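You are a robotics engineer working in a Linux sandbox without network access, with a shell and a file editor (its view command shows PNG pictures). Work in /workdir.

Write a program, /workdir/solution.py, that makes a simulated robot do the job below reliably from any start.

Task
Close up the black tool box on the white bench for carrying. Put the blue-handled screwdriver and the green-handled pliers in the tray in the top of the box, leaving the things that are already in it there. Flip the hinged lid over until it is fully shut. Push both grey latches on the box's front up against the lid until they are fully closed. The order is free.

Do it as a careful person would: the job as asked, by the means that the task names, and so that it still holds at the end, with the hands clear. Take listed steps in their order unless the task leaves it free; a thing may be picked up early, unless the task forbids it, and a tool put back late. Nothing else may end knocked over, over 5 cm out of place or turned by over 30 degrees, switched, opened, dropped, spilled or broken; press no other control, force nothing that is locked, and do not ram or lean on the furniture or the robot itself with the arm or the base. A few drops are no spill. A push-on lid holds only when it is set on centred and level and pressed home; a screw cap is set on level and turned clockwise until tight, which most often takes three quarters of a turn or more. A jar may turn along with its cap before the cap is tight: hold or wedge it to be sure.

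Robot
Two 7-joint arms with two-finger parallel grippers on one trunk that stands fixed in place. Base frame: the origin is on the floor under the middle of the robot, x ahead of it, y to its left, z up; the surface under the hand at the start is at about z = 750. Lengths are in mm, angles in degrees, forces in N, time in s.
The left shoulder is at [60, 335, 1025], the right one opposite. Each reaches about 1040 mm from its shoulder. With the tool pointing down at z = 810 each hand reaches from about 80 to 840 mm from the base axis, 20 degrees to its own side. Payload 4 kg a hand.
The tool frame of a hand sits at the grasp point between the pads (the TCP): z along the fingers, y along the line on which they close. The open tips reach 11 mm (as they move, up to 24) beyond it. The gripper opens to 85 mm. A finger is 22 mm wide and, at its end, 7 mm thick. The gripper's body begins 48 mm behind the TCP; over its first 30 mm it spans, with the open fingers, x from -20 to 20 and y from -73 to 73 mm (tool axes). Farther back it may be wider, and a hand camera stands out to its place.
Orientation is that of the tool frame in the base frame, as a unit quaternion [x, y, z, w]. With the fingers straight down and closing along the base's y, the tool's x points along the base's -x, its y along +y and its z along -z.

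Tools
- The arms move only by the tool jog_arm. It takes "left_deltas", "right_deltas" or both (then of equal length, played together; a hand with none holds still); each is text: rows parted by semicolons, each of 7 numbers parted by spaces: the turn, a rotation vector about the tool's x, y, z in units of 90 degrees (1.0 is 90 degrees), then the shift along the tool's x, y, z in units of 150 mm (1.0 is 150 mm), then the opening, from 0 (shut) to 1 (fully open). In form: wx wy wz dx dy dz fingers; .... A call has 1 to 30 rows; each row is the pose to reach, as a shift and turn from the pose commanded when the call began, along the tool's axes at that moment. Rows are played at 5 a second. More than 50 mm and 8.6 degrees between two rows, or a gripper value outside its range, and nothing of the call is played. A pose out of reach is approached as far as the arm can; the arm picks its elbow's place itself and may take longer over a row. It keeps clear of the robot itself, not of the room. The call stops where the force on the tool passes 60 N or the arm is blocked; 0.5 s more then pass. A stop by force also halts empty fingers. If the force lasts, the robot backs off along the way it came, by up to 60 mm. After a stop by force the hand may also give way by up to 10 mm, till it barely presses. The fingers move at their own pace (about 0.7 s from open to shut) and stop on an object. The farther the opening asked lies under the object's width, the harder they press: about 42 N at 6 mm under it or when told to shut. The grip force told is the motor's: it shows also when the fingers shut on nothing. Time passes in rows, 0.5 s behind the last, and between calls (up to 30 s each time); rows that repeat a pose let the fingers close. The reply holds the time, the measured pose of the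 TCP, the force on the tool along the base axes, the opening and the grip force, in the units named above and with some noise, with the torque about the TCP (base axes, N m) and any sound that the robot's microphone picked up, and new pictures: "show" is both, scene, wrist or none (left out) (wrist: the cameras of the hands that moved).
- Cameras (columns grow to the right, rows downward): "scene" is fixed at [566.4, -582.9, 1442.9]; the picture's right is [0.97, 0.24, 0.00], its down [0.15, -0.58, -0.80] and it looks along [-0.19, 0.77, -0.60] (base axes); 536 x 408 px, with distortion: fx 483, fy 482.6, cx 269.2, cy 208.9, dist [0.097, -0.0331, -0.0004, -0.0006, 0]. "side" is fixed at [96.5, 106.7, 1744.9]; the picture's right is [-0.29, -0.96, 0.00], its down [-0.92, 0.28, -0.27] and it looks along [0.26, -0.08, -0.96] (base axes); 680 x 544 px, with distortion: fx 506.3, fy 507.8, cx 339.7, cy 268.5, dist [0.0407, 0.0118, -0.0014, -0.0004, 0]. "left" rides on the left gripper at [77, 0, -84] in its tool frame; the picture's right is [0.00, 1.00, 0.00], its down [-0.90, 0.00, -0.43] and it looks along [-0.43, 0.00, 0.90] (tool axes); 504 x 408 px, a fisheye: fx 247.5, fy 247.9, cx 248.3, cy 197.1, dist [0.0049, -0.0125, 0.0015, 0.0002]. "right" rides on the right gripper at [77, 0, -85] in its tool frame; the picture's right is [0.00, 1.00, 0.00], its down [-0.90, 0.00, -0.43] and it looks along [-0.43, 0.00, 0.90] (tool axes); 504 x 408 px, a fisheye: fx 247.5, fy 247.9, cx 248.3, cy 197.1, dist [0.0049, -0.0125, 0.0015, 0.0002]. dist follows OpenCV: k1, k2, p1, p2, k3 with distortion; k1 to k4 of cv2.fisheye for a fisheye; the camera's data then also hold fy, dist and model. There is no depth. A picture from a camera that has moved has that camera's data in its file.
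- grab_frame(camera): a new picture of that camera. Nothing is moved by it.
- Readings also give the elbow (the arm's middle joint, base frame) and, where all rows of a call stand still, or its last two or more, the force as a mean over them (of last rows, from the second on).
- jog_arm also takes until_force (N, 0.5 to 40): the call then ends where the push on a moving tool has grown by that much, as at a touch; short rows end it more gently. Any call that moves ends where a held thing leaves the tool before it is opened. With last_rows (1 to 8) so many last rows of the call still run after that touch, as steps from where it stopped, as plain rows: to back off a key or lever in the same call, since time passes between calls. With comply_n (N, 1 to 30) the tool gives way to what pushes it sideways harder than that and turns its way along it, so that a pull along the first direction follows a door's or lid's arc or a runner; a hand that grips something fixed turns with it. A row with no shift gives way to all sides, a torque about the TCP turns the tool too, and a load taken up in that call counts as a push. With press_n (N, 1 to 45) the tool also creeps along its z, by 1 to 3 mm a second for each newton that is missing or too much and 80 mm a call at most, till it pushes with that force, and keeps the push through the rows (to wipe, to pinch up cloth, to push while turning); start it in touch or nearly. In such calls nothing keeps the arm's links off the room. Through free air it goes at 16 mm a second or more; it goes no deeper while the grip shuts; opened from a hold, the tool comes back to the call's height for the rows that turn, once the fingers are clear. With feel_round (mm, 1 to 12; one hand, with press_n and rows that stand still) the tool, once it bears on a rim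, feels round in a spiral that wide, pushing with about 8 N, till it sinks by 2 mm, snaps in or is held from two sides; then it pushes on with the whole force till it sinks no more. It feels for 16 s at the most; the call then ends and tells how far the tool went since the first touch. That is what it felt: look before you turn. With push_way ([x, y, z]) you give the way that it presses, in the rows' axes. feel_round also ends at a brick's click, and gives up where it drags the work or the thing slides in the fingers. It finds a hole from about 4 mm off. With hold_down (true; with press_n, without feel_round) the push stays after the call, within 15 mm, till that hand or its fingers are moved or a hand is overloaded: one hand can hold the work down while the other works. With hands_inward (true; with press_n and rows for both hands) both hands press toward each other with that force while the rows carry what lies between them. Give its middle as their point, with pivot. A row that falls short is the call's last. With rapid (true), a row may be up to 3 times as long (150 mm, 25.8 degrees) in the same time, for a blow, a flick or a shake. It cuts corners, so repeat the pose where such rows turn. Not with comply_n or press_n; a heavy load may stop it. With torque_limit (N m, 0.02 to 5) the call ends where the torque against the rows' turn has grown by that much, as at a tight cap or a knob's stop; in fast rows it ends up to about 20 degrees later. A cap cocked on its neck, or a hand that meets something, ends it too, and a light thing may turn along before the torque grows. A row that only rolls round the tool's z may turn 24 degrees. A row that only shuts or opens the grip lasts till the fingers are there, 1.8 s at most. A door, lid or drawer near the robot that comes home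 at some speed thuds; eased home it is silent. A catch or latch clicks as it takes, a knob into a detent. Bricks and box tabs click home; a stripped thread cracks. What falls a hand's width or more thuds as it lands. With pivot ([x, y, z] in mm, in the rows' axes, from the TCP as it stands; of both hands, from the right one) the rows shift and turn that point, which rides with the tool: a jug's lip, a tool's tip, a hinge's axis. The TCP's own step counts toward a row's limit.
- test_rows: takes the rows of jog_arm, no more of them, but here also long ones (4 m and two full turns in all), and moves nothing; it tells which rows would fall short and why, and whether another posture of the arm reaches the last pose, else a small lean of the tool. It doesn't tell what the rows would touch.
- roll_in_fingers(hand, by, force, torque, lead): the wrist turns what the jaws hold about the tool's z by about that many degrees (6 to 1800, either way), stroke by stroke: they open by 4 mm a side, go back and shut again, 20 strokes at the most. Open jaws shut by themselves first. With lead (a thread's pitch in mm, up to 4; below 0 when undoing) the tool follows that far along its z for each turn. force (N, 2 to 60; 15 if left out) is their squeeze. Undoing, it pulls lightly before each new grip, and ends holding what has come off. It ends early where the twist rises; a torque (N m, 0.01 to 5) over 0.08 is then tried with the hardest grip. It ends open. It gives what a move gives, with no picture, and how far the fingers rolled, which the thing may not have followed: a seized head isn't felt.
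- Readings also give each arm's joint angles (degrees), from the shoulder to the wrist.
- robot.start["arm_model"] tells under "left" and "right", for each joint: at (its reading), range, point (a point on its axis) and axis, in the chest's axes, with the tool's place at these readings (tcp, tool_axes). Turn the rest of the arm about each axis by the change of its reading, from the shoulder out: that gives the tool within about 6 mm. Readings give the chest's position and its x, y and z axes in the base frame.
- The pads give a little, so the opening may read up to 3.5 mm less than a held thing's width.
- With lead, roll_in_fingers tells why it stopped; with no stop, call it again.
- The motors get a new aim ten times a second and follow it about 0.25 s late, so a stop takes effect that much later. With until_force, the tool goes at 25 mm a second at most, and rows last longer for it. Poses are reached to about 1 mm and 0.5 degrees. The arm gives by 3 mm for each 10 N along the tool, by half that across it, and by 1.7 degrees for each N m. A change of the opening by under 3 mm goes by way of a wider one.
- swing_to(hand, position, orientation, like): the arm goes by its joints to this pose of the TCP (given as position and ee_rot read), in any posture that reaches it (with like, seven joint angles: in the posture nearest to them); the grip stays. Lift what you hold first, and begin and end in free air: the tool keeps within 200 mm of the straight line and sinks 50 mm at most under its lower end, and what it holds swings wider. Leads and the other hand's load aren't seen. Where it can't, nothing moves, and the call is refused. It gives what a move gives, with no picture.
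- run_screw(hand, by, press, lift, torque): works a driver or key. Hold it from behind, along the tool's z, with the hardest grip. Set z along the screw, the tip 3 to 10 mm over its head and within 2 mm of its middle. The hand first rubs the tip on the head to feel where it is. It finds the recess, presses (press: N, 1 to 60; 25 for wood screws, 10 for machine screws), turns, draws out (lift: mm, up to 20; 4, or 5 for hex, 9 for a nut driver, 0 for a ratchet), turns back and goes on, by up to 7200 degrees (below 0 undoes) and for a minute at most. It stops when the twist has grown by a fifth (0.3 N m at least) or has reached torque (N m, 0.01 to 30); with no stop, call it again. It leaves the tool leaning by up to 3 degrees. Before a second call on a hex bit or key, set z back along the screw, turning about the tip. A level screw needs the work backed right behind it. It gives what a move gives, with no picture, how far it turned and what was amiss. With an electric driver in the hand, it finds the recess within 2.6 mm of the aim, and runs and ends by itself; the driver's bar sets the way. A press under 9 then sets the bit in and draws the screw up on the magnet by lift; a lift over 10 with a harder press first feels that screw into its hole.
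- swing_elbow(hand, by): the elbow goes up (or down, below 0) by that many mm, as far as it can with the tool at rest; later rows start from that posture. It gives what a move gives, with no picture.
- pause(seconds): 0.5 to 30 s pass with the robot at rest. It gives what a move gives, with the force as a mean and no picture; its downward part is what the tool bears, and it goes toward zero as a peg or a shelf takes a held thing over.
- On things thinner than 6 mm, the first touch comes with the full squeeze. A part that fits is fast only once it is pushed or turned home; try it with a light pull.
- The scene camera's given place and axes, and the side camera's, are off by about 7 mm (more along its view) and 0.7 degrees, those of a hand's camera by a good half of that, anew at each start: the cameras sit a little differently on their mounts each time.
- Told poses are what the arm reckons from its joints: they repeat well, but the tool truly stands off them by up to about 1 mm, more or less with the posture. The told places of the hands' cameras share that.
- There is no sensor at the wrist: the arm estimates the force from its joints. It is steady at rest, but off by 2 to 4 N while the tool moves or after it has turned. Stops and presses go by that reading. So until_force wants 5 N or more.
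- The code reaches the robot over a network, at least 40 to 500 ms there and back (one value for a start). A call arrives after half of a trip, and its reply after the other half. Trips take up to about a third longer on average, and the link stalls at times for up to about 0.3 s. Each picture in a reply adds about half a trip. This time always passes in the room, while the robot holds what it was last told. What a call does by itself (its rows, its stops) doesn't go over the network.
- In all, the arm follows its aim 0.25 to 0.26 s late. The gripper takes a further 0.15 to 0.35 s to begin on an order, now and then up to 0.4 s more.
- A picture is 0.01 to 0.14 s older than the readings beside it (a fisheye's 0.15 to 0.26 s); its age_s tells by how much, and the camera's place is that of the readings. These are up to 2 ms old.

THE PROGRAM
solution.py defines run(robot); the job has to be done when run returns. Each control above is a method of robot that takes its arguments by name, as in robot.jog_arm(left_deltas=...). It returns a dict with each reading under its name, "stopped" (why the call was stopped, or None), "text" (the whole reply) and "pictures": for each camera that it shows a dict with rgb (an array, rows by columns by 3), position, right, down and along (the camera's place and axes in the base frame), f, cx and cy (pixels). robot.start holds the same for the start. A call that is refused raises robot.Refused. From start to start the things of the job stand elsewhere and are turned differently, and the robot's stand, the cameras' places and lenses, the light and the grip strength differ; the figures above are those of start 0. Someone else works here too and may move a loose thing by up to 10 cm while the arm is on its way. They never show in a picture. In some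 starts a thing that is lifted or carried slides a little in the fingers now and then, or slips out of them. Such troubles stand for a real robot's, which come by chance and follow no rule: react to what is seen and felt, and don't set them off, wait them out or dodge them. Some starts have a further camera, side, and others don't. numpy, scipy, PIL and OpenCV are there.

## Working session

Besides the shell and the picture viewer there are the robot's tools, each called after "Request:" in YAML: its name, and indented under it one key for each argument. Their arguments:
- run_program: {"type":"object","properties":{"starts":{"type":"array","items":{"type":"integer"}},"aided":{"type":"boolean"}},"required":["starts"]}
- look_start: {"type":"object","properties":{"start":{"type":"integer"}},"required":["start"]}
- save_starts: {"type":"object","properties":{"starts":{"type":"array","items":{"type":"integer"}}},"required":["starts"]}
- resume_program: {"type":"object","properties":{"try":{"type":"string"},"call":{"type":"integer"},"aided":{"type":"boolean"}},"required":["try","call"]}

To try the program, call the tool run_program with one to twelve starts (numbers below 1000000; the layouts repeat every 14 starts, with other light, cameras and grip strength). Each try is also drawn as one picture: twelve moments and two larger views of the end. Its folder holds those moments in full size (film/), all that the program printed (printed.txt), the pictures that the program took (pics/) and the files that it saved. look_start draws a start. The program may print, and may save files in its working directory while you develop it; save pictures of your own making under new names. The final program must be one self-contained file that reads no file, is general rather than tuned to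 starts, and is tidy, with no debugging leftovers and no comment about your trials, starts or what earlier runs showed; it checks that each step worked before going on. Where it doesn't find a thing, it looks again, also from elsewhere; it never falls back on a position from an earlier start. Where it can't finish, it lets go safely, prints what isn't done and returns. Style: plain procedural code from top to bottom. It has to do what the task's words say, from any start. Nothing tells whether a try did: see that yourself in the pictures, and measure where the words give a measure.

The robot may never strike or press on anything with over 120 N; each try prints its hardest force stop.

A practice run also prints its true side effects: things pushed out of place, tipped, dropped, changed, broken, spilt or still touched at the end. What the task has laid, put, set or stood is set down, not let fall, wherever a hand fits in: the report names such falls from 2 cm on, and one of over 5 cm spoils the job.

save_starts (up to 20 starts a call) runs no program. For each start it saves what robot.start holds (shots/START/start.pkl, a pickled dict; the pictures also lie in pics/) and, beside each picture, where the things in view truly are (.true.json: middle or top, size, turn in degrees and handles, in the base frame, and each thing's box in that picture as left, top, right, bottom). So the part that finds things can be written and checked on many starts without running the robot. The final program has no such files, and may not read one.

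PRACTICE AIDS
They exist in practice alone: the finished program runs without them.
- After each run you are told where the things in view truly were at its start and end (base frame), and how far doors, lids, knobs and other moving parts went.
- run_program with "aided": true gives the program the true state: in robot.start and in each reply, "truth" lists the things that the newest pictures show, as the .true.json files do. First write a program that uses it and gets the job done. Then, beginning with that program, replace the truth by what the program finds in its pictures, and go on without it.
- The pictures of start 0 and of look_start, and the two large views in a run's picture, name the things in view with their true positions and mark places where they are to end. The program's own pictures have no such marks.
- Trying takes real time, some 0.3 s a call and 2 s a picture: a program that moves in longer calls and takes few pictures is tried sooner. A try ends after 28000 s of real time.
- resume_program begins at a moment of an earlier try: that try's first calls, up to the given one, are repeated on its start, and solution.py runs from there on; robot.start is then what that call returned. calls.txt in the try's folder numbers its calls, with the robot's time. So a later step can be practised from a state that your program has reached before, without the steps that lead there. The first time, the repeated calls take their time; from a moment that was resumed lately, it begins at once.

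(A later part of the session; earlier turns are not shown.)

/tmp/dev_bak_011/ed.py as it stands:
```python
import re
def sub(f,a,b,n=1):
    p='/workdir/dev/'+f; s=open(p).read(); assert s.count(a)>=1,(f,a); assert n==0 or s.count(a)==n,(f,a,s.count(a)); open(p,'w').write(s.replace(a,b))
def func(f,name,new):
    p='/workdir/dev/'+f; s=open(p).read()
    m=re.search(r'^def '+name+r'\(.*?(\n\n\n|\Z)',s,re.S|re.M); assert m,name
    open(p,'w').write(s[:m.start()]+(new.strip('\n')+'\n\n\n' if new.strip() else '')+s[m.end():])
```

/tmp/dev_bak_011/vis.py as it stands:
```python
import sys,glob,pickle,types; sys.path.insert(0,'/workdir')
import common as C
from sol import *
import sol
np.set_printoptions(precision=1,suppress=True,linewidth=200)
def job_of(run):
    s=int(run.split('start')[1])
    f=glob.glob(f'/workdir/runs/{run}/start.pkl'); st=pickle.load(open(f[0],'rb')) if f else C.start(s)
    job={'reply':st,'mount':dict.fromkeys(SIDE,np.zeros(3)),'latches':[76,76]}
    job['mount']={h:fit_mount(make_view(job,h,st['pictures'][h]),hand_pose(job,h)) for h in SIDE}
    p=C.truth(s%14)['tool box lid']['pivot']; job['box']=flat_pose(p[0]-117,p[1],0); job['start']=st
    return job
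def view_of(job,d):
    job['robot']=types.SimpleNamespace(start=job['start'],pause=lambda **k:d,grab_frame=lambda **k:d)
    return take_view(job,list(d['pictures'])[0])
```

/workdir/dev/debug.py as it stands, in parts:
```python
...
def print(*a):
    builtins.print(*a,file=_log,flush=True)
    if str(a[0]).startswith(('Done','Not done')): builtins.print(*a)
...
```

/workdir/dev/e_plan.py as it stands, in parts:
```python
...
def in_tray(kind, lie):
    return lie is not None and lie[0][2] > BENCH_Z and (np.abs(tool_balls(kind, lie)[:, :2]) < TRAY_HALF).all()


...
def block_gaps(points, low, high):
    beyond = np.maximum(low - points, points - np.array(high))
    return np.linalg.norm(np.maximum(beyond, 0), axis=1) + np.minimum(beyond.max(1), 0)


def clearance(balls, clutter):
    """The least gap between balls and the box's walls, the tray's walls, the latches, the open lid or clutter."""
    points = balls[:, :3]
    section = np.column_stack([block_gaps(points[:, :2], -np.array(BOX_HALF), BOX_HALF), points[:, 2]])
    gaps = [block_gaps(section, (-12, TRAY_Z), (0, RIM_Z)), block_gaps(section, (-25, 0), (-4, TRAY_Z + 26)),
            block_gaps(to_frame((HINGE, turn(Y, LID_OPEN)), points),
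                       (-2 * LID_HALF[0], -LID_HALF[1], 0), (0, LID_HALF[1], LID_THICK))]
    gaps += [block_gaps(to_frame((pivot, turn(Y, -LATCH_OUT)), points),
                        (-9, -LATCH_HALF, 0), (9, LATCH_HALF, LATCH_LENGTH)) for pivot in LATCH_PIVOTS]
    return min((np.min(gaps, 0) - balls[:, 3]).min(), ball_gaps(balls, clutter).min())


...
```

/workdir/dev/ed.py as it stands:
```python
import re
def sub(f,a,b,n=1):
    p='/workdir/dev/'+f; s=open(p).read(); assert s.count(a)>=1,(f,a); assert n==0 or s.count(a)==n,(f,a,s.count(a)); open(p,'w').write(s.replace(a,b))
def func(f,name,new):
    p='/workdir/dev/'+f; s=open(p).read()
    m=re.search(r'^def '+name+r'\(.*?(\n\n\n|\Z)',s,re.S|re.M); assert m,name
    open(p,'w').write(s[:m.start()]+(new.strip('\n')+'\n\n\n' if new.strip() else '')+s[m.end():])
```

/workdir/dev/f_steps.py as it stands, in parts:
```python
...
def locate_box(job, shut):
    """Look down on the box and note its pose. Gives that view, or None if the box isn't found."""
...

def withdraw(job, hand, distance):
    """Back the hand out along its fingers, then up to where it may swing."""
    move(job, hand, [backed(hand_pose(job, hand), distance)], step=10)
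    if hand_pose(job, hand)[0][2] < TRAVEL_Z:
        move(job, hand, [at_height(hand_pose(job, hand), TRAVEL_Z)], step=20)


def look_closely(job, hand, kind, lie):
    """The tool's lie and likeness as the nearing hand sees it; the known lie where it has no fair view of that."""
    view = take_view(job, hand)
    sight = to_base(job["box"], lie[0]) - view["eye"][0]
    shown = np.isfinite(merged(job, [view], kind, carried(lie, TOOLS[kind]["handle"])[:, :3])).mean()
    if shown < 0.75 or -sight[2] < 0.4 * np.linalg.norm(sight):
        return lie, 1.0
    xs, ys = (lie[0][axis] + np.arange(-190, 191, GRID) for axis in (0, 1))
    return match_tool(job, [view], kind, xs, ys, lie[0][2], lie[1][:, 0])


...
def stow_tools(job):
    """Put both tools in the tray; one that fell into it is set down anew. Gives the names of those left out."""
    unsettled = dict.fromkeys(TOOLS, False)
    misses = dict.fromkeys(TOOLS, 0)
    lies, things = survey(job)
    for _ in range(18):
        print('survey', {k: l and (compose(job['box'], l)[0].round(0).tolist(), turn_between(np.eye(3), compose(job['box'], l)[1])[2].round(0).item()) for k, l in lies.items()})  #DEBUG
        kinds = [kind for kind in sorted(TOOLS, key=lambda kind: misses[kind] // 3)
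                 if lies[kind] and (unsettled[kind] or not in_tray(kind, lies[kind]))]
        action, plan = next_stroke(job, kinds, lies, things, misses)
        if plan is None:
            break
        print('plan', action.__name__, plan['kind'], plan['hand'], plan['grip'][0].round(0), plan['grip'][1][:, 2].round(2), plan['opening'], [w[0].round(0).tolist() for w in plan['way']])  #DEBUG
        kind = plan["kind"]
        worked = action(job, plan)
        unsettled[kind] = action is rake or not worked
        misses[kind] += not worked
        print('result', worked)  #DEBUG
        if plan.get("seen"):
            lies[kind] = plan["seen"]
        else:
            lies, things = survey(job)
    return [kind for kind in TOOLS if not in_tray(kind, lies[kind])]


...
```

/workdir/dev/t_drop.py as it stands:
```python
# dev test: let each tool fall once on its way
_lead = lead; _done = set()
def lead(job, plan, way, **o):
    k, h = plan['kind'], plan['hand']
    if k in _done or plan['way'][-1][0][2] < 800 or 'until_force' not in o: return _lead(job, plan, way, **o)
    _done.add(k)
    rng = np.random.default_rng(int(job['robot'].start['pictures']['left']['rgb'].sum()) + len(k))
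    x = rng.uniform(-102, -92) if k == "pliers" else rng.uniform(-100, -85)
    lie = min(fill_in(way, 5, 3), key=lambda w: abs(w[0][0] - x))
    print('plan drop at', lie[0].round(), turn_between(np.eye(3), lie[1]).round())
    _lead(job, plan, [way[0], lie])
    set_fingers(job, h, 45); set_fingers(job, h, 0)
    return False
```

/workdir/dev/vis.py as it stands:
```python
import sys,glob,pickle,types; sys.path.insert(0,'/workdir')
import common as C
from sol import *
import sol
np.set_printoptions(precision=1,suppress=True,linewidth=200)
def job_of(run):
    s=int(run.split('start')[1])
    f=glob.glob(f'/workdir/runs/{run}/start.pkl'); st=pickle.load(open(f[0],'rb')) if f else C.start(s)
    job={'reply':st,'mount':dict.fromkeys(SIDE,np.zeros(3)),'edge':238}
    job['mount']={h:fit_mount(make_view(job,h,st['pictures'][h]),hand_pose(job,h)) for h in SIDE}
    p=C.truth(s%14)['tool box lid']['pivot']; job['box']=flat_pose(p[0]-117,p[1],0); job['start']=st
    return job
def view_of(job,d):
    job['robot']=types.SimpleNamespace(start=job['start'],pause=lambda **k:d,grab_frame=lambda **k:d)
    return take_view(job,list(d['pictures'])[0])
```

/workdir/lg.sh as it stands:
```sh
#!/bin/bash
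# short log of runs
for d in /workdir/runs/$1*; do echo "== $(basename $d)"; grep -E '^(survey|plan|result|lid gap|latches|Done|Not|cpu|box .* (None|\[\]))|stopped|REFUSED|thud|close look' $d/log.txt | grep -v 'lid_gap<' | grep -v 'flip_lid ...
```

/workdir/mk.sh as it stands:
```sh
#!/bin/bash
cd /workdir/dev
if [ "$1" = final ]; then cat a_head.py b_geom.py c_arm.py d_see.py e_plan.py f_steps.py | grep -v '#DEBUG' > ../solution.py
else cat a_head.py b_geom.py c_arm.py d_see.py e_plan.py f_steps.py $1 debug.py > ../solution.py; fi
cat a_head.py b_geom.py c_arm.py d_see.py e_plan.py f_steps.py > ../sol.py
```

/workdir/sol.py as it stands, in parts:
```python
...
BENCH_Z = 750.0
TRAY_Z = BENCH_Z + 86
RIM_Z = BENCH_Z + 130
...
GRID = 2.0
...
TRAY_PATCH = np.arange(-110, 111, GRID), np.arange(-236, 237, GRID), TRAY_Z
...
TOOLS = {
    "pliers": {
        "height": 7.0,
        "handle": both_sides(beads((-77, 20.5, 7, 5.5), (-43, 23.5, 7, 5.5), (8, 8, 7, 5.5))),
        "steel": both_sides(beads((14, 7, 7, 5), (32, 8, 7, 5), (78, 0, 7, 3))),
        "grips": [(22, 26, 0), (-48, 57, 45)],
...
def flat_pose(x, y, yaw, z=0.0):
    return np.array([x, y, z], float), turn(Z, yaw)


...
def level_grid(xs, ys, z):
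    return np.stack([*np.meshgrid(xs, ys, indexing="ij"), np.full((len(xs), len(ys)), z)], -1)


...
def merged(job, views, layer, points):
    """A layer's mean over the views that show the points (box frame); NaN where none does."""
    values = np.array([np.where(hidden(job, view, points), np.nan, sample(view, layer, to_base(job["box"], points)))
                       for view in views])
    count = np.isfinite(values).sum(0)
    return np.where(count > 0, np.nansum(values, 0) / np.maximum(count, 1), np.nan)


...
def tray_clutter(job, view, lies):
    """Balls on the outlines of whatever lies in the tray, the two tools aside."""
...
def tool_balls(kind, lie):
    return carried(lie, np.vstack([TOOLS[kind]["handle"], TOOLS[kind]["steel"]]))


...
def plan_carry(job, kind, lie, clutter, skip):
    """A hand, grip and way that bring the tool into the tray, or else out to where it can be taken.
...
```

```bash
cd /workdir/dev && python3 - <<'E'
from ed import *
sub('f_steps.py','''    if shown < 0.75 or -sight[2] < 0.4 * np.linalg.norm(sight):''','''    if shown < 0.75 or -sight[2] < 0.4 * np.linalg.norm(sight) or lie[0][2] > TRAY_Z:''')
sub('f_steps.py','''def withdraw(job, hand, distance):''','''def leans_in_tray(job, kind):
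    """Whether the tool's colour shows plainly in the tray; one that leans on the wall doesn't show its shape."""
    top = locate_box(job, shut=False)
    if top is None:
        return False
    tint = merged(job, [top], kind, level_grid(*TRAY_PATCH[:2], RIM_Z))
    return (tint - np.nanmedian(tint) > 0.06).sum() * GRID ** 2 > 600


def withdraw(job, hand, distance):''')
sub('f_steps.py','''    return [kind for kind in TOOLS if not in_tray(kind, lies[kind])]''','''    return [kind for kind, lie in lies.items() if not (in_tray(kind, lie) if lie else leans_in_tray(job, kind))]''')
sub('e_plan.py','''    return lie is not None and lie[0][2] > BENCH_Z and''','''    return lie[0][2] > BENCH_Z and''')
E
grep -n "in_tray(" *.py | grep -v '^off'; cd ..; ./mk.sh t_drop.py; python3 -c "
import sys; sys.path.insert(0,'dev')
from vis import *
job=job_of('017_start7'); job['box']=flat_pose(570.7,26.9,0)
for n in (179,182,185):
    x=pickle.load(open(f'runs/017_start7/f{n}.pkl','rb')); v=view_of(job,x)
    t=merged(job,[v],'pliers',level_grid(*TRAY_PATCH[:2],RIM_Z)); print(n,x['who'],(t-np.nanmedian(t)>0.06).sum()*4)
"
```

```text
e_plan.py:11:def in_tray(kind, lie):
e_plan.py:200:    if in_tray(kind, lie):
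f_steps.py:34:def leans_in_tray(job, kind):
f_steps.py:148:                 if lies[kind] and (unsettled[kind] or not in_tray(kind, lies[kind]))]
f_steps.py:162:    return [kind for kind, lie in lies.items() if not (in_tray(kind, lie) if lie else leans_in_tray(job, kind))]
179 look_from<locate_box 2548
182 look_from<survey 1664
185 look_from<survey 2252
```

Request:
run_program:
  starts: [7,11,2]
  aided: true

```text
start 7: the program ran to its end; ended at 348 s after 126 calls; force stops 0; side effects: blue driver was dropped, not set down; pliers was dropped, not set down; blue screwdriver was let fall 7 cm into its place; green pliers was let fall 6 cm into its place; picture: runs/018_start7/film.png
truly, at the start (base frame, mm): blue screwdriver middle [314.0, 110.0, 762.0], turned 8.0 degrees; tool box tray top [570.0, 30.0, 836.0], turned 90.0 degrees; green pliers middle [323.0, -30.0, 756.0], turned 180.0 degrees; tool box lid middle [758.0, 30.0, 975.0], turned to 119.0 degrees (shut 0.0, open 119.0); left tool box latch middle [418.0, -120.0, 860.0], turned to 75.4 degrees (shut 0.0, open 165.0); right tool box latch middle [418.0, 180.0, 860.0], turned to 75.4 degrees (shut 0.0, open 165.0); tool tray middle [570.0, 30.0, 847.0], turned 90.0 degrees; marking crayon middle [512.0, 79.0, 843.0], turned 96.0 degrees; open tool box middle [568.0, 30.0, 815.0], turned 90.0 degrees; steel bracket middle [636.0, 150.0, 844.0], turned 90.0 degrees; long coir sheet middle [375.0, -329.0, 751.0], its own corners [[176.0, -264.0, 751.0], [178.0, -364.0, 751.0], [572.0, -426.0, 751.0], [579.0, -246.0, 751.0]], 100% lying open; pale coir ply middle [365.0, -329.0, 752.0], its own corners [[196.0, -265.0, 752.0], [199.0, -364.0, 752.0], [532.0, -426.0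, 752.0], [537.0, -243.0, 752.0]], 100% lying open; tiny coir wisp middle [216.0, -248.0, 754.0]; wooden stirring stick middle [460.0, 385.0, 753.0], turned 2.0 degrees
truly, at the end (base frame, mm): blue screwdriver middle [489.0, 0.0, 848.0], turned -95.0 degrees; tool box tray top [570.0, 30.0, 836.0], turned 90.0 degrees; green pliers middle [520.0, -25.0, 842.0], turned 91.0 degrees; tool box lid middle [568.0, 30.0, 902.0], turned to -0.0 degrees (shut 0.0, open 119.0); left tool box latch middle [452.0, -120.0, 885.0], turned to 0.0 degrees (shut 0.0, open 165.0); right tool box latch middle [452.0, 180.0, 885.0], turned to -0.0 degrees (shut 0.0, open 165.0); water spray trigger middle [629.0, 570.0, 930.0], turned to -0.0 degrees (shut 0.0, open 20.0); kitchen scale middle [380.0, 510.0, 759.0], turned 90.0 degrees; wooden stirring stick middle [460.0, 385.0, 753.0], turned 2.0 degrees; measuring jug middle [635.0, 440.0, 822.0], turned -30.0 degrees; pale coir ply middle [365.0, -329.0, 752.0], its own corners [[196.0, -265.0, 752.0], [199.0, -364.0, 752.0], [532.0, -426.0, 752.0], [537.0, -243.0, 752.0]], 100% lying open; long coir sheet middle [375.0, -329.0, 751.0], its own corners [[176.0, -264.0, 751.0], [178.0, -364.0, 751.0], [572.0, -426.0, 751.0], [579.0, -246.0, 751.0]], 100% lying open; kitchen scale tare button middle [466.0, 565.0, 769.0], slid to -0.0 (shut 0.0, open 2.0)
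truly, parts that move: tool box lid turns from 0 (shut) to 119 (open) degrees: 119 at the start, -0 to 119 on the way, -0 at the end; left tool box latch turns from 0 (shut) to 165 (open) degrees: 75.4 at the start, 0 to 75.9 on the way, 0 at the end; right tool box latch turns from 0 (shut) to 165 (open) degrees: 75.4 at the start, -0 to 76 on the way, -0 at the end; water spray trigger turns from 0 (shut) to 20 (open) degrees: -0 at the start, -0 to -0 on the way, -0 at the end; kitchen scale tare button slides from 0 (shut) to 2 (open) mm: -0 at the start, -0 to -0 on the way, -0 at the end
Done: both tools are in the tray, the lid is shut and both latches are closed.

start 11: the program ran to its end; ended at 262 s after 96 calls; force stops 0; side effects: blue driver was dropped, not set down; pliers was dropped, not set down; blue screwdriver was let fall 7 cm into its place; green pliers was let fall 7 cm into its place; picture: runs/018_start11/film.png
truly, at the start (base frame, mm): blue screwdriver middle [304.0, 113.0, 762.0], turned 165.0 degrees; tool box tray top [540.0, 69.0, 836.0], turned 90.0 degrees; green pliers middle [331.0, -45.0, 756.0], turned -89.0 degrees; tool box lid middle [728.0, 69.0, 975.0], turned to 119.0 degrees (shut 0.0, open 119.0); left tool box latch middle [388.0, -81.0, 860.0], turned to 75.4 degrees (shut 0.0, open 165.0); right tool box latch middle [388.0, 219.0, 860.0], turned to 75.4 degrees (shut 0.0, open 165.0); tool tray middle [540.0, 69.0, 847.0], turned 90.0 degrees; marking crayon middle [482.0, 118.0, 843.0], turned 96.0 degrees; open tool box middle [538.0, 69.0, 815.0], turned 90.0 degrees; steel bracket middle [606.0, 189.0, 844.0], turned 90.0 degrees; long coir sheet middle [375.0, -329.0, 751.0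], its own corners [[176.0, -264.0, 751.0], [178.0, -364.0, 751.0], [572.0, -426.0, 751.0], [579.0, -246.0, 751.0]], 100% lying open; pale coir ply middle [365.0, -329.0, 752.0], its own corners [[196.0, -265.0, 752.0], [199.0, -364.0, 752.0], [532.0, -426.0, 752.0], [537.0, -243.0, 752.0]], 100% lying open
truly, at the end (base frame, mm): blue screwdriver middle [455.0, 59.0, 848.0], turned 90.0 degrees; tool box tray top [535.0, 69.0, 836.0], turned 89.0 degrees; green pliers middle [485.0, -32.0, 842.0], turned -103.0 degrees; tool box lid middle [538.0, 69.0, 902.0], turned to -0.0 degrees (shut 0.0, open 119.0); left tool box latch middle [422.0, -81.0, 885.0], turned to 0.0 degrees (shut 0.0, open 165.0); right tool box latch middle [421.0, 219.0, 885.0], turned to 0.1 degrees (shut 0.0, open 165.0); kitchen scale middle [380.0, 510.0, 759.0], turned 90.0 degrees; wooden stirring stick middle [460.0, 385.0, 753.0], turned 2.0 degrees; measuring jug middle [635.0, 440.0, 822.0], turned -30.0 degrees; pale coir ply middle [365.0, -329.0, 752.0], its own corners [[196.0, -265.0, 752.0], [199.0, -364.0, 752.0], [532.0, -426.0, 752.0], [537.0, -243.0, 752.0]], 100% lying open; long coir sheet middle [375.0, -329.0, 751.0], its own corners [[176.0, -264.0, 751.0], [178.0, -364.0, 751.0], [572.0, -426.0, 751.0], [579.0, -246.0, 751.0]], 100% lying open
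truly, parts that move: tool box lid turns from 0 (shut) to 119 (open) degrees: 119 at the start, -0 to 119 on the way, -0 at the end; left tool box latch turns from 0 (shut) to 165 (open) degrees: 75.4 at the start, 0 to 75.9 on the way, 0 at the end; right tool box latch turns from 0 (shut) to 165 (open) degrees: 75.4 at the start, 0.1 to 76 on the way, 0.1 at the end; water spray trigger turns from 0 (shut) to 20 (open) degrees: -0 at the start, -0 to -0 on the way, -0 at the end; kitchen scale tare button slides from 0 (shut) to 2 (open) mm: -0 at the start, -0 to -0 on the way, -0 at the end
Done: both tools are in the tray, the lid is shut and both latches are closed.

start 2: the program ran to its end; ended at 372 s after 144 calls; force stops 0; side effects: none; picture: runs/018_start2/film.png
truly, at the start (base frame, mm): blue screwdriver middle [315.0, 269.0, 762.0], turned 97.0 degrees; tool box tray top [540.0, 33.0, 836.0], turned 90.0 degrees; green pliers middle [305.0, -46.0, 756.0], turned 169.0 degrees; tool box lid middle [728.0, 33.0, 975.0], turned to 119.0 degrees (shut 0.0, open 119.0); left tool box latch middle [388.0, -117.0, 860.0], turned to 75.4 degrees (shut 0.0, open 165.0); right tool box latch middle [388.0, 183.0, 860.0], turned to 75.4 degrees (shut 0.0, open 165.0); tool tray middle [540.0, 33.0, 847.0], turned 90.0 degrees; marking crayon middle [482.0, 82.0, 843.0], turned 96.0 degrees; steel bracket middle [606.0, 153.0, 844.0], turned 90.0 degrees; open tool box middle [538.0, 33.0, 815.0], turned 90.0 degrees; wooden stirring stick middle [460.0, 335.0, 753.0], turned 2.0 degrees; measuring jug middle [635.0, 390.0, 822.0], turned -30.0 degrees; water spray trigger middle [629.0, 520.0, 930.0], turned to -0.0 degrees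 (shut 0.0, open 20.0)
truly, at the end (base frame, mm): blue screwdriver middle [563.0, 89.0, 848.0], turned 91.0 degrees; tool box tray top [540.0, 33.0, 836.0], turned 90.0 degrees; green pliers middle [538.0, -74.0, 842.0], turned -90.0 degrees; tool box lid middle [538.0, 33.0, 902.0], turned to -0.0 degrees (shut 0.0, open 119.0); left tool box latch middle [422.0, -117.0, 885.0], turned to 0.0 degrees (shut 0.0, open 165.0); right tool box latch middle [421.0, 183.0, 885.0], turned to -0.0 degrees (shut 0.0, open 165.0); water spray trigger middle [629.0, 520.0, 930.0], turned to -0.0 degrees (shut 0.0, open 20.0); kitchen scale middle [380.0, 460.0, 759.0], turned 90.0 degrees; kitchen scale tare button middle [466.0, 515.0, 769.0], slid to -0.0 (shut 0.0, open 2.0); pale coir ply middle [365.0, -379.0, 752.0], its own corners [[196.0, -315.0, 752.0], [199.0, -414.0, 752.0], [532.0, -476.0, 752.0], [537.0, -293.0, 752.0]], 100% lying open; long coir sheet middle [375.0, -379.0, 751.0], its own corners [[176.0, -314.0, 751.0], [178.0, -414.0, 751.0], [572.0, -476.0, 751.0], [579.0, -296.0, 751.0]], 100% lying open; measuring jug middle [635.0, 390.0, 822.0], turned -30.0 degrees; wooden stirring stick middle [460.0, 335.0, 753.0], turned 2.0 degrees
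truly, parts that move: tool box lid turns from 0 (shut) to 119 (open) degrees: 119 at the start, -0 to 119 on the way, -0 at the end; left tool box latch turns from 0 (shut) to 165 (open) degrees: 75.4 at the start, 0 to 76.2 on the way, 0 at the end; right tool box latch turns from 0 (shut) to 165 (open) degrees: 75.4 at the start, -0 to 76.3 on the way, -0 at the end; water spray trigger turns from 0 (shut) to 20 (open) degrees: -0 at the start, -0 to -0 on the way, -0 at the end; kitchen scale tare button slides from 0 (shut) to 2 (open) mm: -0 at the start, -0 to -0 on the way, -0 at the end
Done: both tools are in the tray, the lid is shut and both latches are closed.
```

```bash
cd /workdir && ./mk.sh && grep -c 'dev test' solution.py; ./lg.sh 018 150 | grep -E '^(==|survey|plan|result)' | cut -c1-130
```

```text
0
== 018_start11
survey {'pliers': ([330, -44, 750], -91), 'screwdriver': ([304, 114, 750], 165)}
plan carry pliers left [11.  0. 26.] [ 0.5   0.   -0.87] 52 [[-206, -114, 750], [-206, -114, 762], [-217, -104, 762], [-217, -104,
plan drop at [ -97. -106.  910.] [ -0.  -0. -90.]
result False
survey {'pliers': ([482, -31, 836], -97), 'screwdriver': ([304, 114, 750], 165)}
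plan carry screwdriver right [-38.   0.  26.] [ 0.  0. -1.] 51 [[-236, 42, 750], [-236, 42, 762], [-221, 42, 762], [-221, 42, 910]
plan drop at [-86. -10. 910.] [ 0.  0. 97.]
result False
survey {'pliers': ([485, -31, 836], -103), 'screwdriver': ([452, 59, 836], 91)}
== 018_start2
survey {'pliers': ([304, -45, 750], 169), 'screwdriver': ([316, 271, 750], 96)}
plan carry pliers left [22.  0. 26.] [ 0.  0. -1.] 52 [[-236, -77, 750], [-236, -77, 762], [-225, -67, 762], [-225, -67, 910], [0,
plan drop at [-103.  -86.  910.] [  0.   0. 167.]
result False
survey {'pliers': ([545, -31, 836], 135), 'screwdriver': ([316, 271, 750], 96)}
plan carry pliers right [22.  0. 26.] [ 0.  0. -1.] 52 [[7, -63, 836], [7, -63, 848], [7, -63, 848], [7, -63, 882], [0, -108, 882]
result True
survey {'pliers': ([537, -75, 836], -89), 'screwdriver': ([316, 271, 750], 96)}
plan carry screwdriver right [-38.   0.  26.] [ 0.  0. -1.] 51 [[-225, 239, 750], [-225, 239, 762], [-225, 239, 762], [-225, 239, 
plan drop at [-99. 166. 910.] [ 0.  0. 93.]
result False
survey {'pliers': ([536, -75, 836], -91), 'screwdriver': ([529, 187, 836], 65)}
plan carry screwdriver left [-38.   3.  29.] [ 0.   -0.21 -0.98] 51 [[-11, 155, 836], [-11, 155, 848], [-11, 155, 848], [-11, 155,
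result True
survey {'pliers': ([537, -75, 836], -90), 'screwdriver': ([557, 88, 836], 98)}
== 018_start7
survey {'pliers': ([324, -31, 750], 180), 'screwdriver': ([316, 108, 750], 7)}
plan carry pliers right [22.  0. 26.] [ 0.  0. -1.] 52 [[-246, -58, 750], [-246, -58, 762], [-246, -58, 762], [-246, -58, 910], [0
result False
survey {'pliers': ([354, 21, 750], 159), 'screwdriver': ([316, 108, 750], 7)}
plan carry pliers right [22.  0. 26.] [ 0.  0. -1.] 52 [[-216, -6, 750], [-216, -6, 762], [-216, -6, 762], [-216, -6, 910], [0, -1
result False
survey {'pliers': ([356, 21, 750], 129), 'screwdriver': ([315, 108, 750], 7)}
plan carry pliers right [22.  0. 26.] [ 0.  0. -1.] 52 [[-214, -5, 750], [-214, -5, 762], [-214, -5, 762], [-214, -5, 910], [0, -1
plan drop at [-100.  -57.  910.] [  0.   0. 108.]
result False
survey {'pliers': ([521, -26, 836], 90), 'screwdriver': ([316, 108, 750], 7)}
plan carry screwdriver right [-38.   0.  26.] [ 0.  0. -1.] 51 [[-254, 80, 750], [-254, 80, 762], [-254, 80, 762], [-254, 80, 910]
plan drop at [-89. -29. 910.] [  0.   0. -87.]
result False
survey {'pliers': ([521, -27, 836], 91), 'screwdriver': ([496, -0, 836], -89)}
```

```bash
cd /workdir && sed -n '/^plan carry/,$p' runs/018_start7/log.txt | head -52 | sed 's/ q\[.*\] / /' | cut -c1-210
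```

```text
plan carry pliers right [22.  0. 26.] [ 0.  0. -1.] 52 [[-246.0, -58.0, 750.0], [-246.0, -58.0, 762.0], [-246.0, -58.0, 762.0], [-246.0, -58.0, 910.0], [0.0, -102.0, 910.0], [0.0, -102.0, 836.0]]
  #11 swing travel<reach_for r t35 p[302.1, -30.8, 1010.5] F[-4 6 -3] o85.3 
  #12 jog_a reach_for<carry r t38 p[302.6, -31.9, 884.5] F[-4 6 -2] o52.5 
  #13 pause look_closely<reach_for r t39 p[302.7, -31.8, 884.7] F[-4 6 -2] o52.0 
  #14 grab right look_closely<reach_for
   close look pliers 110.0 [ 2.5 -2.   0. ] [0. 0. 0.] 0.9269481760435548
  #15 jog_a reach_for<carry r t42 p[299.4, -28.6, 820.8] F[-6 5 -2] o52.5 
  #16 pause look_closely<reach_for r t43 p[299.3, -28.8, 820.8] F[-4 6 -2] o52.5 
  #17 grab right look_closely<reach_for
   close look pliers 45 [-32.5 -50.3   0. ] [  0.    0.  -21.4] 0.934367144638717
  #18 jog_a withdraw<carry r t47 p[299.6, -28.7, 931.1] F[-5 4 -3] o52.5 
  #19 jog_a withdraw<carry r t49 p[299.8, -28.6, 1010.3] F[-4 4 -3] o52.5 
result False
survey {'pliers': ([354.0, 21.0, 750.0], 159.0), 'screwdriver': ([316.0, 108.0, 750.0], 7.0)}
plan carry pliers right [22.  0. 26.] [ 0.  0. -1.] 52 [[-216.0, -6.0, 750.0], [-216.0, -6.0, 762.0], [-216.0, -6.0, 762.0], [-216.0, -6.0, 910.0], [0.0, -102.0, 910.0], [0.0, -102.0, 836.0]]
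  #20 swing travel<reach_for r t55 p[333.6, 29.8, 1010.2] F[-4 4 -4] o52.5 
  #21 jog_a reach_for<carry r t57 p[334.8, 28.4, 885.3] F[-3 5 -1] o52.0 
  #22 pause look_closely<reach_for r t59 p[334.8, 28.6, 885.7] F[-3 5 -2] o52.5 
  #23 grab right look_closely<reach_for
   close look pliers 110.0 [ 0.1 -1.1  0. ] [0.  0.  0.3] 0.9372019411735565
  #24 jog_a reach_for<carry r t61 p[333.9, 30.9, 820.2] F[-6 5 -4] o52.5 
  #25 pause look_closely<reach_for r t62 p[333.9, 30.9, 820.1] F[-6 4 -4] o52.5 
  #26 grab right look_closely<reach_for
   close look pliers 45 [-1.1  0.1  0. ] [ 0.   0.  -0.1] 0.9353539982958009
  #27 jog_a reach_for<carry r t67 p[335.2, 30.0, 775.0] F[2 0 3] o52.0 
  #28 jog_a carry<stow_tools r t69 p[335.1, 29.9, 775.4] F[1 -0 3] o28.1 
  #29 jog_a carry<stow_tools r t71 p[335.3, 29.8, 787.9] F[2 0 0] o26.5 
  #30 jog_a lead<lead r t74 p[341.0, 38.7, 867.6] F[1 -0 2] o0.0  stopped in row 14 (right hand): the held thing left the tool; the commanded pose is now the measured one
  #31 jog_a carry<stow_tools r t76 p[340.7, 38.5, 865.6] F[2 -0 2] o40.0 
  #32 jog_a withdraw<carry r t80 p[340.3, 37.6, 976.2] F[1 -0 0] o40.0 
  #33 jog_a withdraw<carry r t81 p[340.1, 37.8, 1009.8] F[1 2 1] o40.0 
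result False
  #34 swing travel<look_from r t94 p[543.0, 26.9, 1055.2] F[8 -4 3] o40.0 
  #35 pause look_from<locate_box r t95 p[543.0, 26.9, 1055.4] F[7 -4 3] o40.0 
  #36 grab right look_from<locate_box
box False (array([570. ,  27.2,   0. ]), np.float64(0.2))
   find pliers 1 0.02
   find screwdriver 1 0.0
  #37 swing travel<look_from r t99 p[417.2, -93.3, 1076.1] F[6 -4 3] o40.0 
  #38 pause look_from<survey r t100 p[417.3, -93.1, 1075.7] F[7 -4 3] o40.0 
  #39 grab right look_from<survey
  #40 swing travel<look_from r t104 p[416.6, 146.8, 1074.9] F[6 -6 2] o40.0 
  #41 pause look_from<survey r t105 p[416.3, 146.7, 1075.8] F[8 -5 4] o40.0 
  #42 grab right look_from<survey
   find pliers 3 0.91
   find screwdriver 3 0.95
   edge 240.0
survey {'pliers': ([356.0, 21.0, 750.0], 129.0), 'screwdriver': ([315.0, 108.0, 750.0], 7.0)}
plan carry pliers right [22.  0. 26.] [ 0.  0. -1.] 52 [[-214.0, -5.0, 750.0], [-214.0, -5.0, 762.0], [-214.0, -5.0, 762.0], [-214.0, -5.0, 910.0], [0.0, -102.0, 910.0], [0.0, -102.0, 836.0]]
  #43 swing travel<reach_for r t116 p[342.5, 38.3, 1010.5] F[4 -2 3] o40.0 
  #44 jog_a reach_for<carry r t119 p[341.9, 39.1, 885.0] F[5 -4 2] o52.0 
  #45 pause look_closely<reach_for r t120 p[341.9, 39.1, 885.0] F[5 -4 3] o52.0 
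```

```bash
cd /workdir && cat dev/off7.py; cat > dev/off12.py <<'E'
from vis import *
import time
job=job_of('018_start11'); job['box']=flat_pose(540,69,0)
x=pickle.load(open('/workdir/runs/018_start11/f004.pkl','rb')); top=view_of(job,x)
things=tray_clutter(job,top,{})
for kind in TOOLS:
    for yaw in (90,-90,-103,75):
        row=[]
        for xx in range(-82,-39,6):
            lie=flat_pose(xx,-105,yaw,TRAY_Z)
            b=tool_balls(kind,lie)
            if (b[:,0]-b[:,3]).min()<-97: row.append(f'{xx}:  x'); continue
            p=plan_carry(job,kind,lie,things,0)
            row.append(f"{xx}:{p['grip'][0][0]:.0f}/{np.degrees(np.arcsin(p['grip'][1][1,2])):.0f}" if p else f'{xx}:  -')
        print(kind,yaw,*row,flush=True)
E
cd dev; time python3 off12.py
```

```text
"coverage of the planner for moved tools"
import sys; sys.path.insert(0,'/workdir/dev')
import os; os.environ['OMP_NUM_THREADS']='1'; os.environ['OPENBLAS_NUM_THREADS']='1'
from off6 import *
import pickle
def case(i):
    r=np.random.default_rng(i); s=i%14; k=list(TOOLS)[(i//14)%2]
    st=C.start(s); T=C.truth(s); p=T['tool box lid']['pivot']
    job={'robot':types.SimpleNamespace(start=st),'box':flat_pose(p[0]-117,p[1],0),'edge':238}
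    lies={k:relative(job['box'],flat_pose(*T[n]['centre'][:2],T[n]['yaw'],750)) for k,n in N.items()}
    others=np.vstack([tool_balls(o,l) for o,l in lies.items() if o!=k])
    while True:
        lie=lies[k][0]+turn(Z,r.uniform(0,360))@X*r.uniform(30,100),turn(Z,r.uniform(-25,25))@lies[k][1]
        b=tool_balls(k,lie)
        if (block_gaps(b[:,:2],np.array([-103,-228]),(103,228))-b[:,3]).min()>0 and ball_gaps(b,others).min()>0 and compose(job['box'],lie)[0][0]>245: break
    return job,k,lie,np.vstack([things,others])
def one(i):
    job,k,lie,clutter=case(i); t=time.time()
    plan=plan_carry(job,k,lie,clutter,0) or plan_rake(job,k,lie,clutter,0)
    b=tool_balls(k,lie)
    return i,k,lie[0][:2],round(turn_between(np.eye(3),lie[1])[2]),round((block_gaps(b[:,:2],np.array([-115,-240]),(115,240))-b[:,3]).min()),round(ball_gaps(b,clutter).min()),round(compose(job['box'],lie)[0][0]),'none' if not plan else 'rake' if not plan['opening'] else 'drag' if plan['way'][-1][0][2]<800 else 'ok',round(time.time()-t,1)
if __name__=='__main__':
    import multiprocessing as mp, collections
    R=mp.Pool(2).map(one,range(int(sys.argv[1])),4)
    for r in R:
        if r[-2]=='none': print(*r)
    print(collections.Counter((r[1],r[-2]) for r in R), max(r[-1] for r in R))
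pliers 90 -82:  x -76:  x -70:  x -64:  - -58:  - -52:22/6 -46:22/0 -40:22/0
pliers -90 -82:  x -76:  x -70:  x -64:  - -58:  - -52:22/-6 -46:22/0 -40:22/0
pliers -103 -82:  x -76:  - -70:  - -64:  - -58:  - -52:-59/-5 -46:22/0 -40:22/0
pliers 75 -82:  x -76:  x -70:  x -64:  x -58:  x -52:  x -46:22/0 -40:22/0
screwdriver 90 -82:  - -76:  - -70:  - -64:20/18 -58:20/0 -52:-38/6 -46:-38/0 -40:-38/0
screwdriver -90 -82:  - -76:  - -70:  - -64:20/-18 -58:20/0 -52:-38/-6 -46:-38/0 -40:-38/0
screwdriver -103 -82:  x -76:  - -70:-57/-13 -64:-56/0 -58:-38/0 -52:-38/0 -46:-38/0 -40:-38/0
screwdriver 75 -82:  x -76:  x -70:  x -64:20/0 -58:20/0 -52:-10/0 -46:-20/0 -40:-38/0
real	1m2.135s
user	1m1.792s
sys	0m0.316s
```

```bash
cd /workdir/dev && python3 - <<'E'
from ed import *
sub('e_plan.py','block_gaps(section, (-25, 0), (-4, TRAY_Z + 26))','block_gaps(section, (-19, 0), (-4, TRAY_Z + 26))')
E
cd ..; ./mk.sh; cd dev; python3 off12.py
```

```text
pliers 90 -82:  x -76:  x -70:  x -64:  - -58:22/6 -52:22/0 -46:22/0 -40:22/0
pliers -90 -82:  x -76:  x -70:  x -64:  - -58:22/-6 -52:22/0 -46:22/0 -40:22/0
pliers -103 -82:  x -76:  - -70:  - -64:  - -58:-59/-5 -52:22/-6 -46:22/0 -40:22/0
pliers 75 -82:  x -76:  x -70:  x -64:  x -58:  x -52:  x -46:22/0 -40:22/0
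screwdriver 90 -82:  - -76:41/25 -70:20/18 -64:20/6 -58:-38/6 -52:-38/0 -46:-38/0 -40:-38/0
screwdriver -90 -82:  - -76:-1/-25 -70:20/-18 -64:20/-6 -58:-38/-6 -52:-38/0 -46:-38/0 -40:-38/0
screwdriver -103 -82:  x -76:-57/-13 -70:-52/-6 -64:-42/0 -58:-38/0 -52:-38/0 -46:-38/0 -40:-38/0
screwdriver 75 -82:  x -76:  x -70:  x -64:20/0 -58:20/0 -52:-24/6 -46:-34/0 -40:-38/0
```

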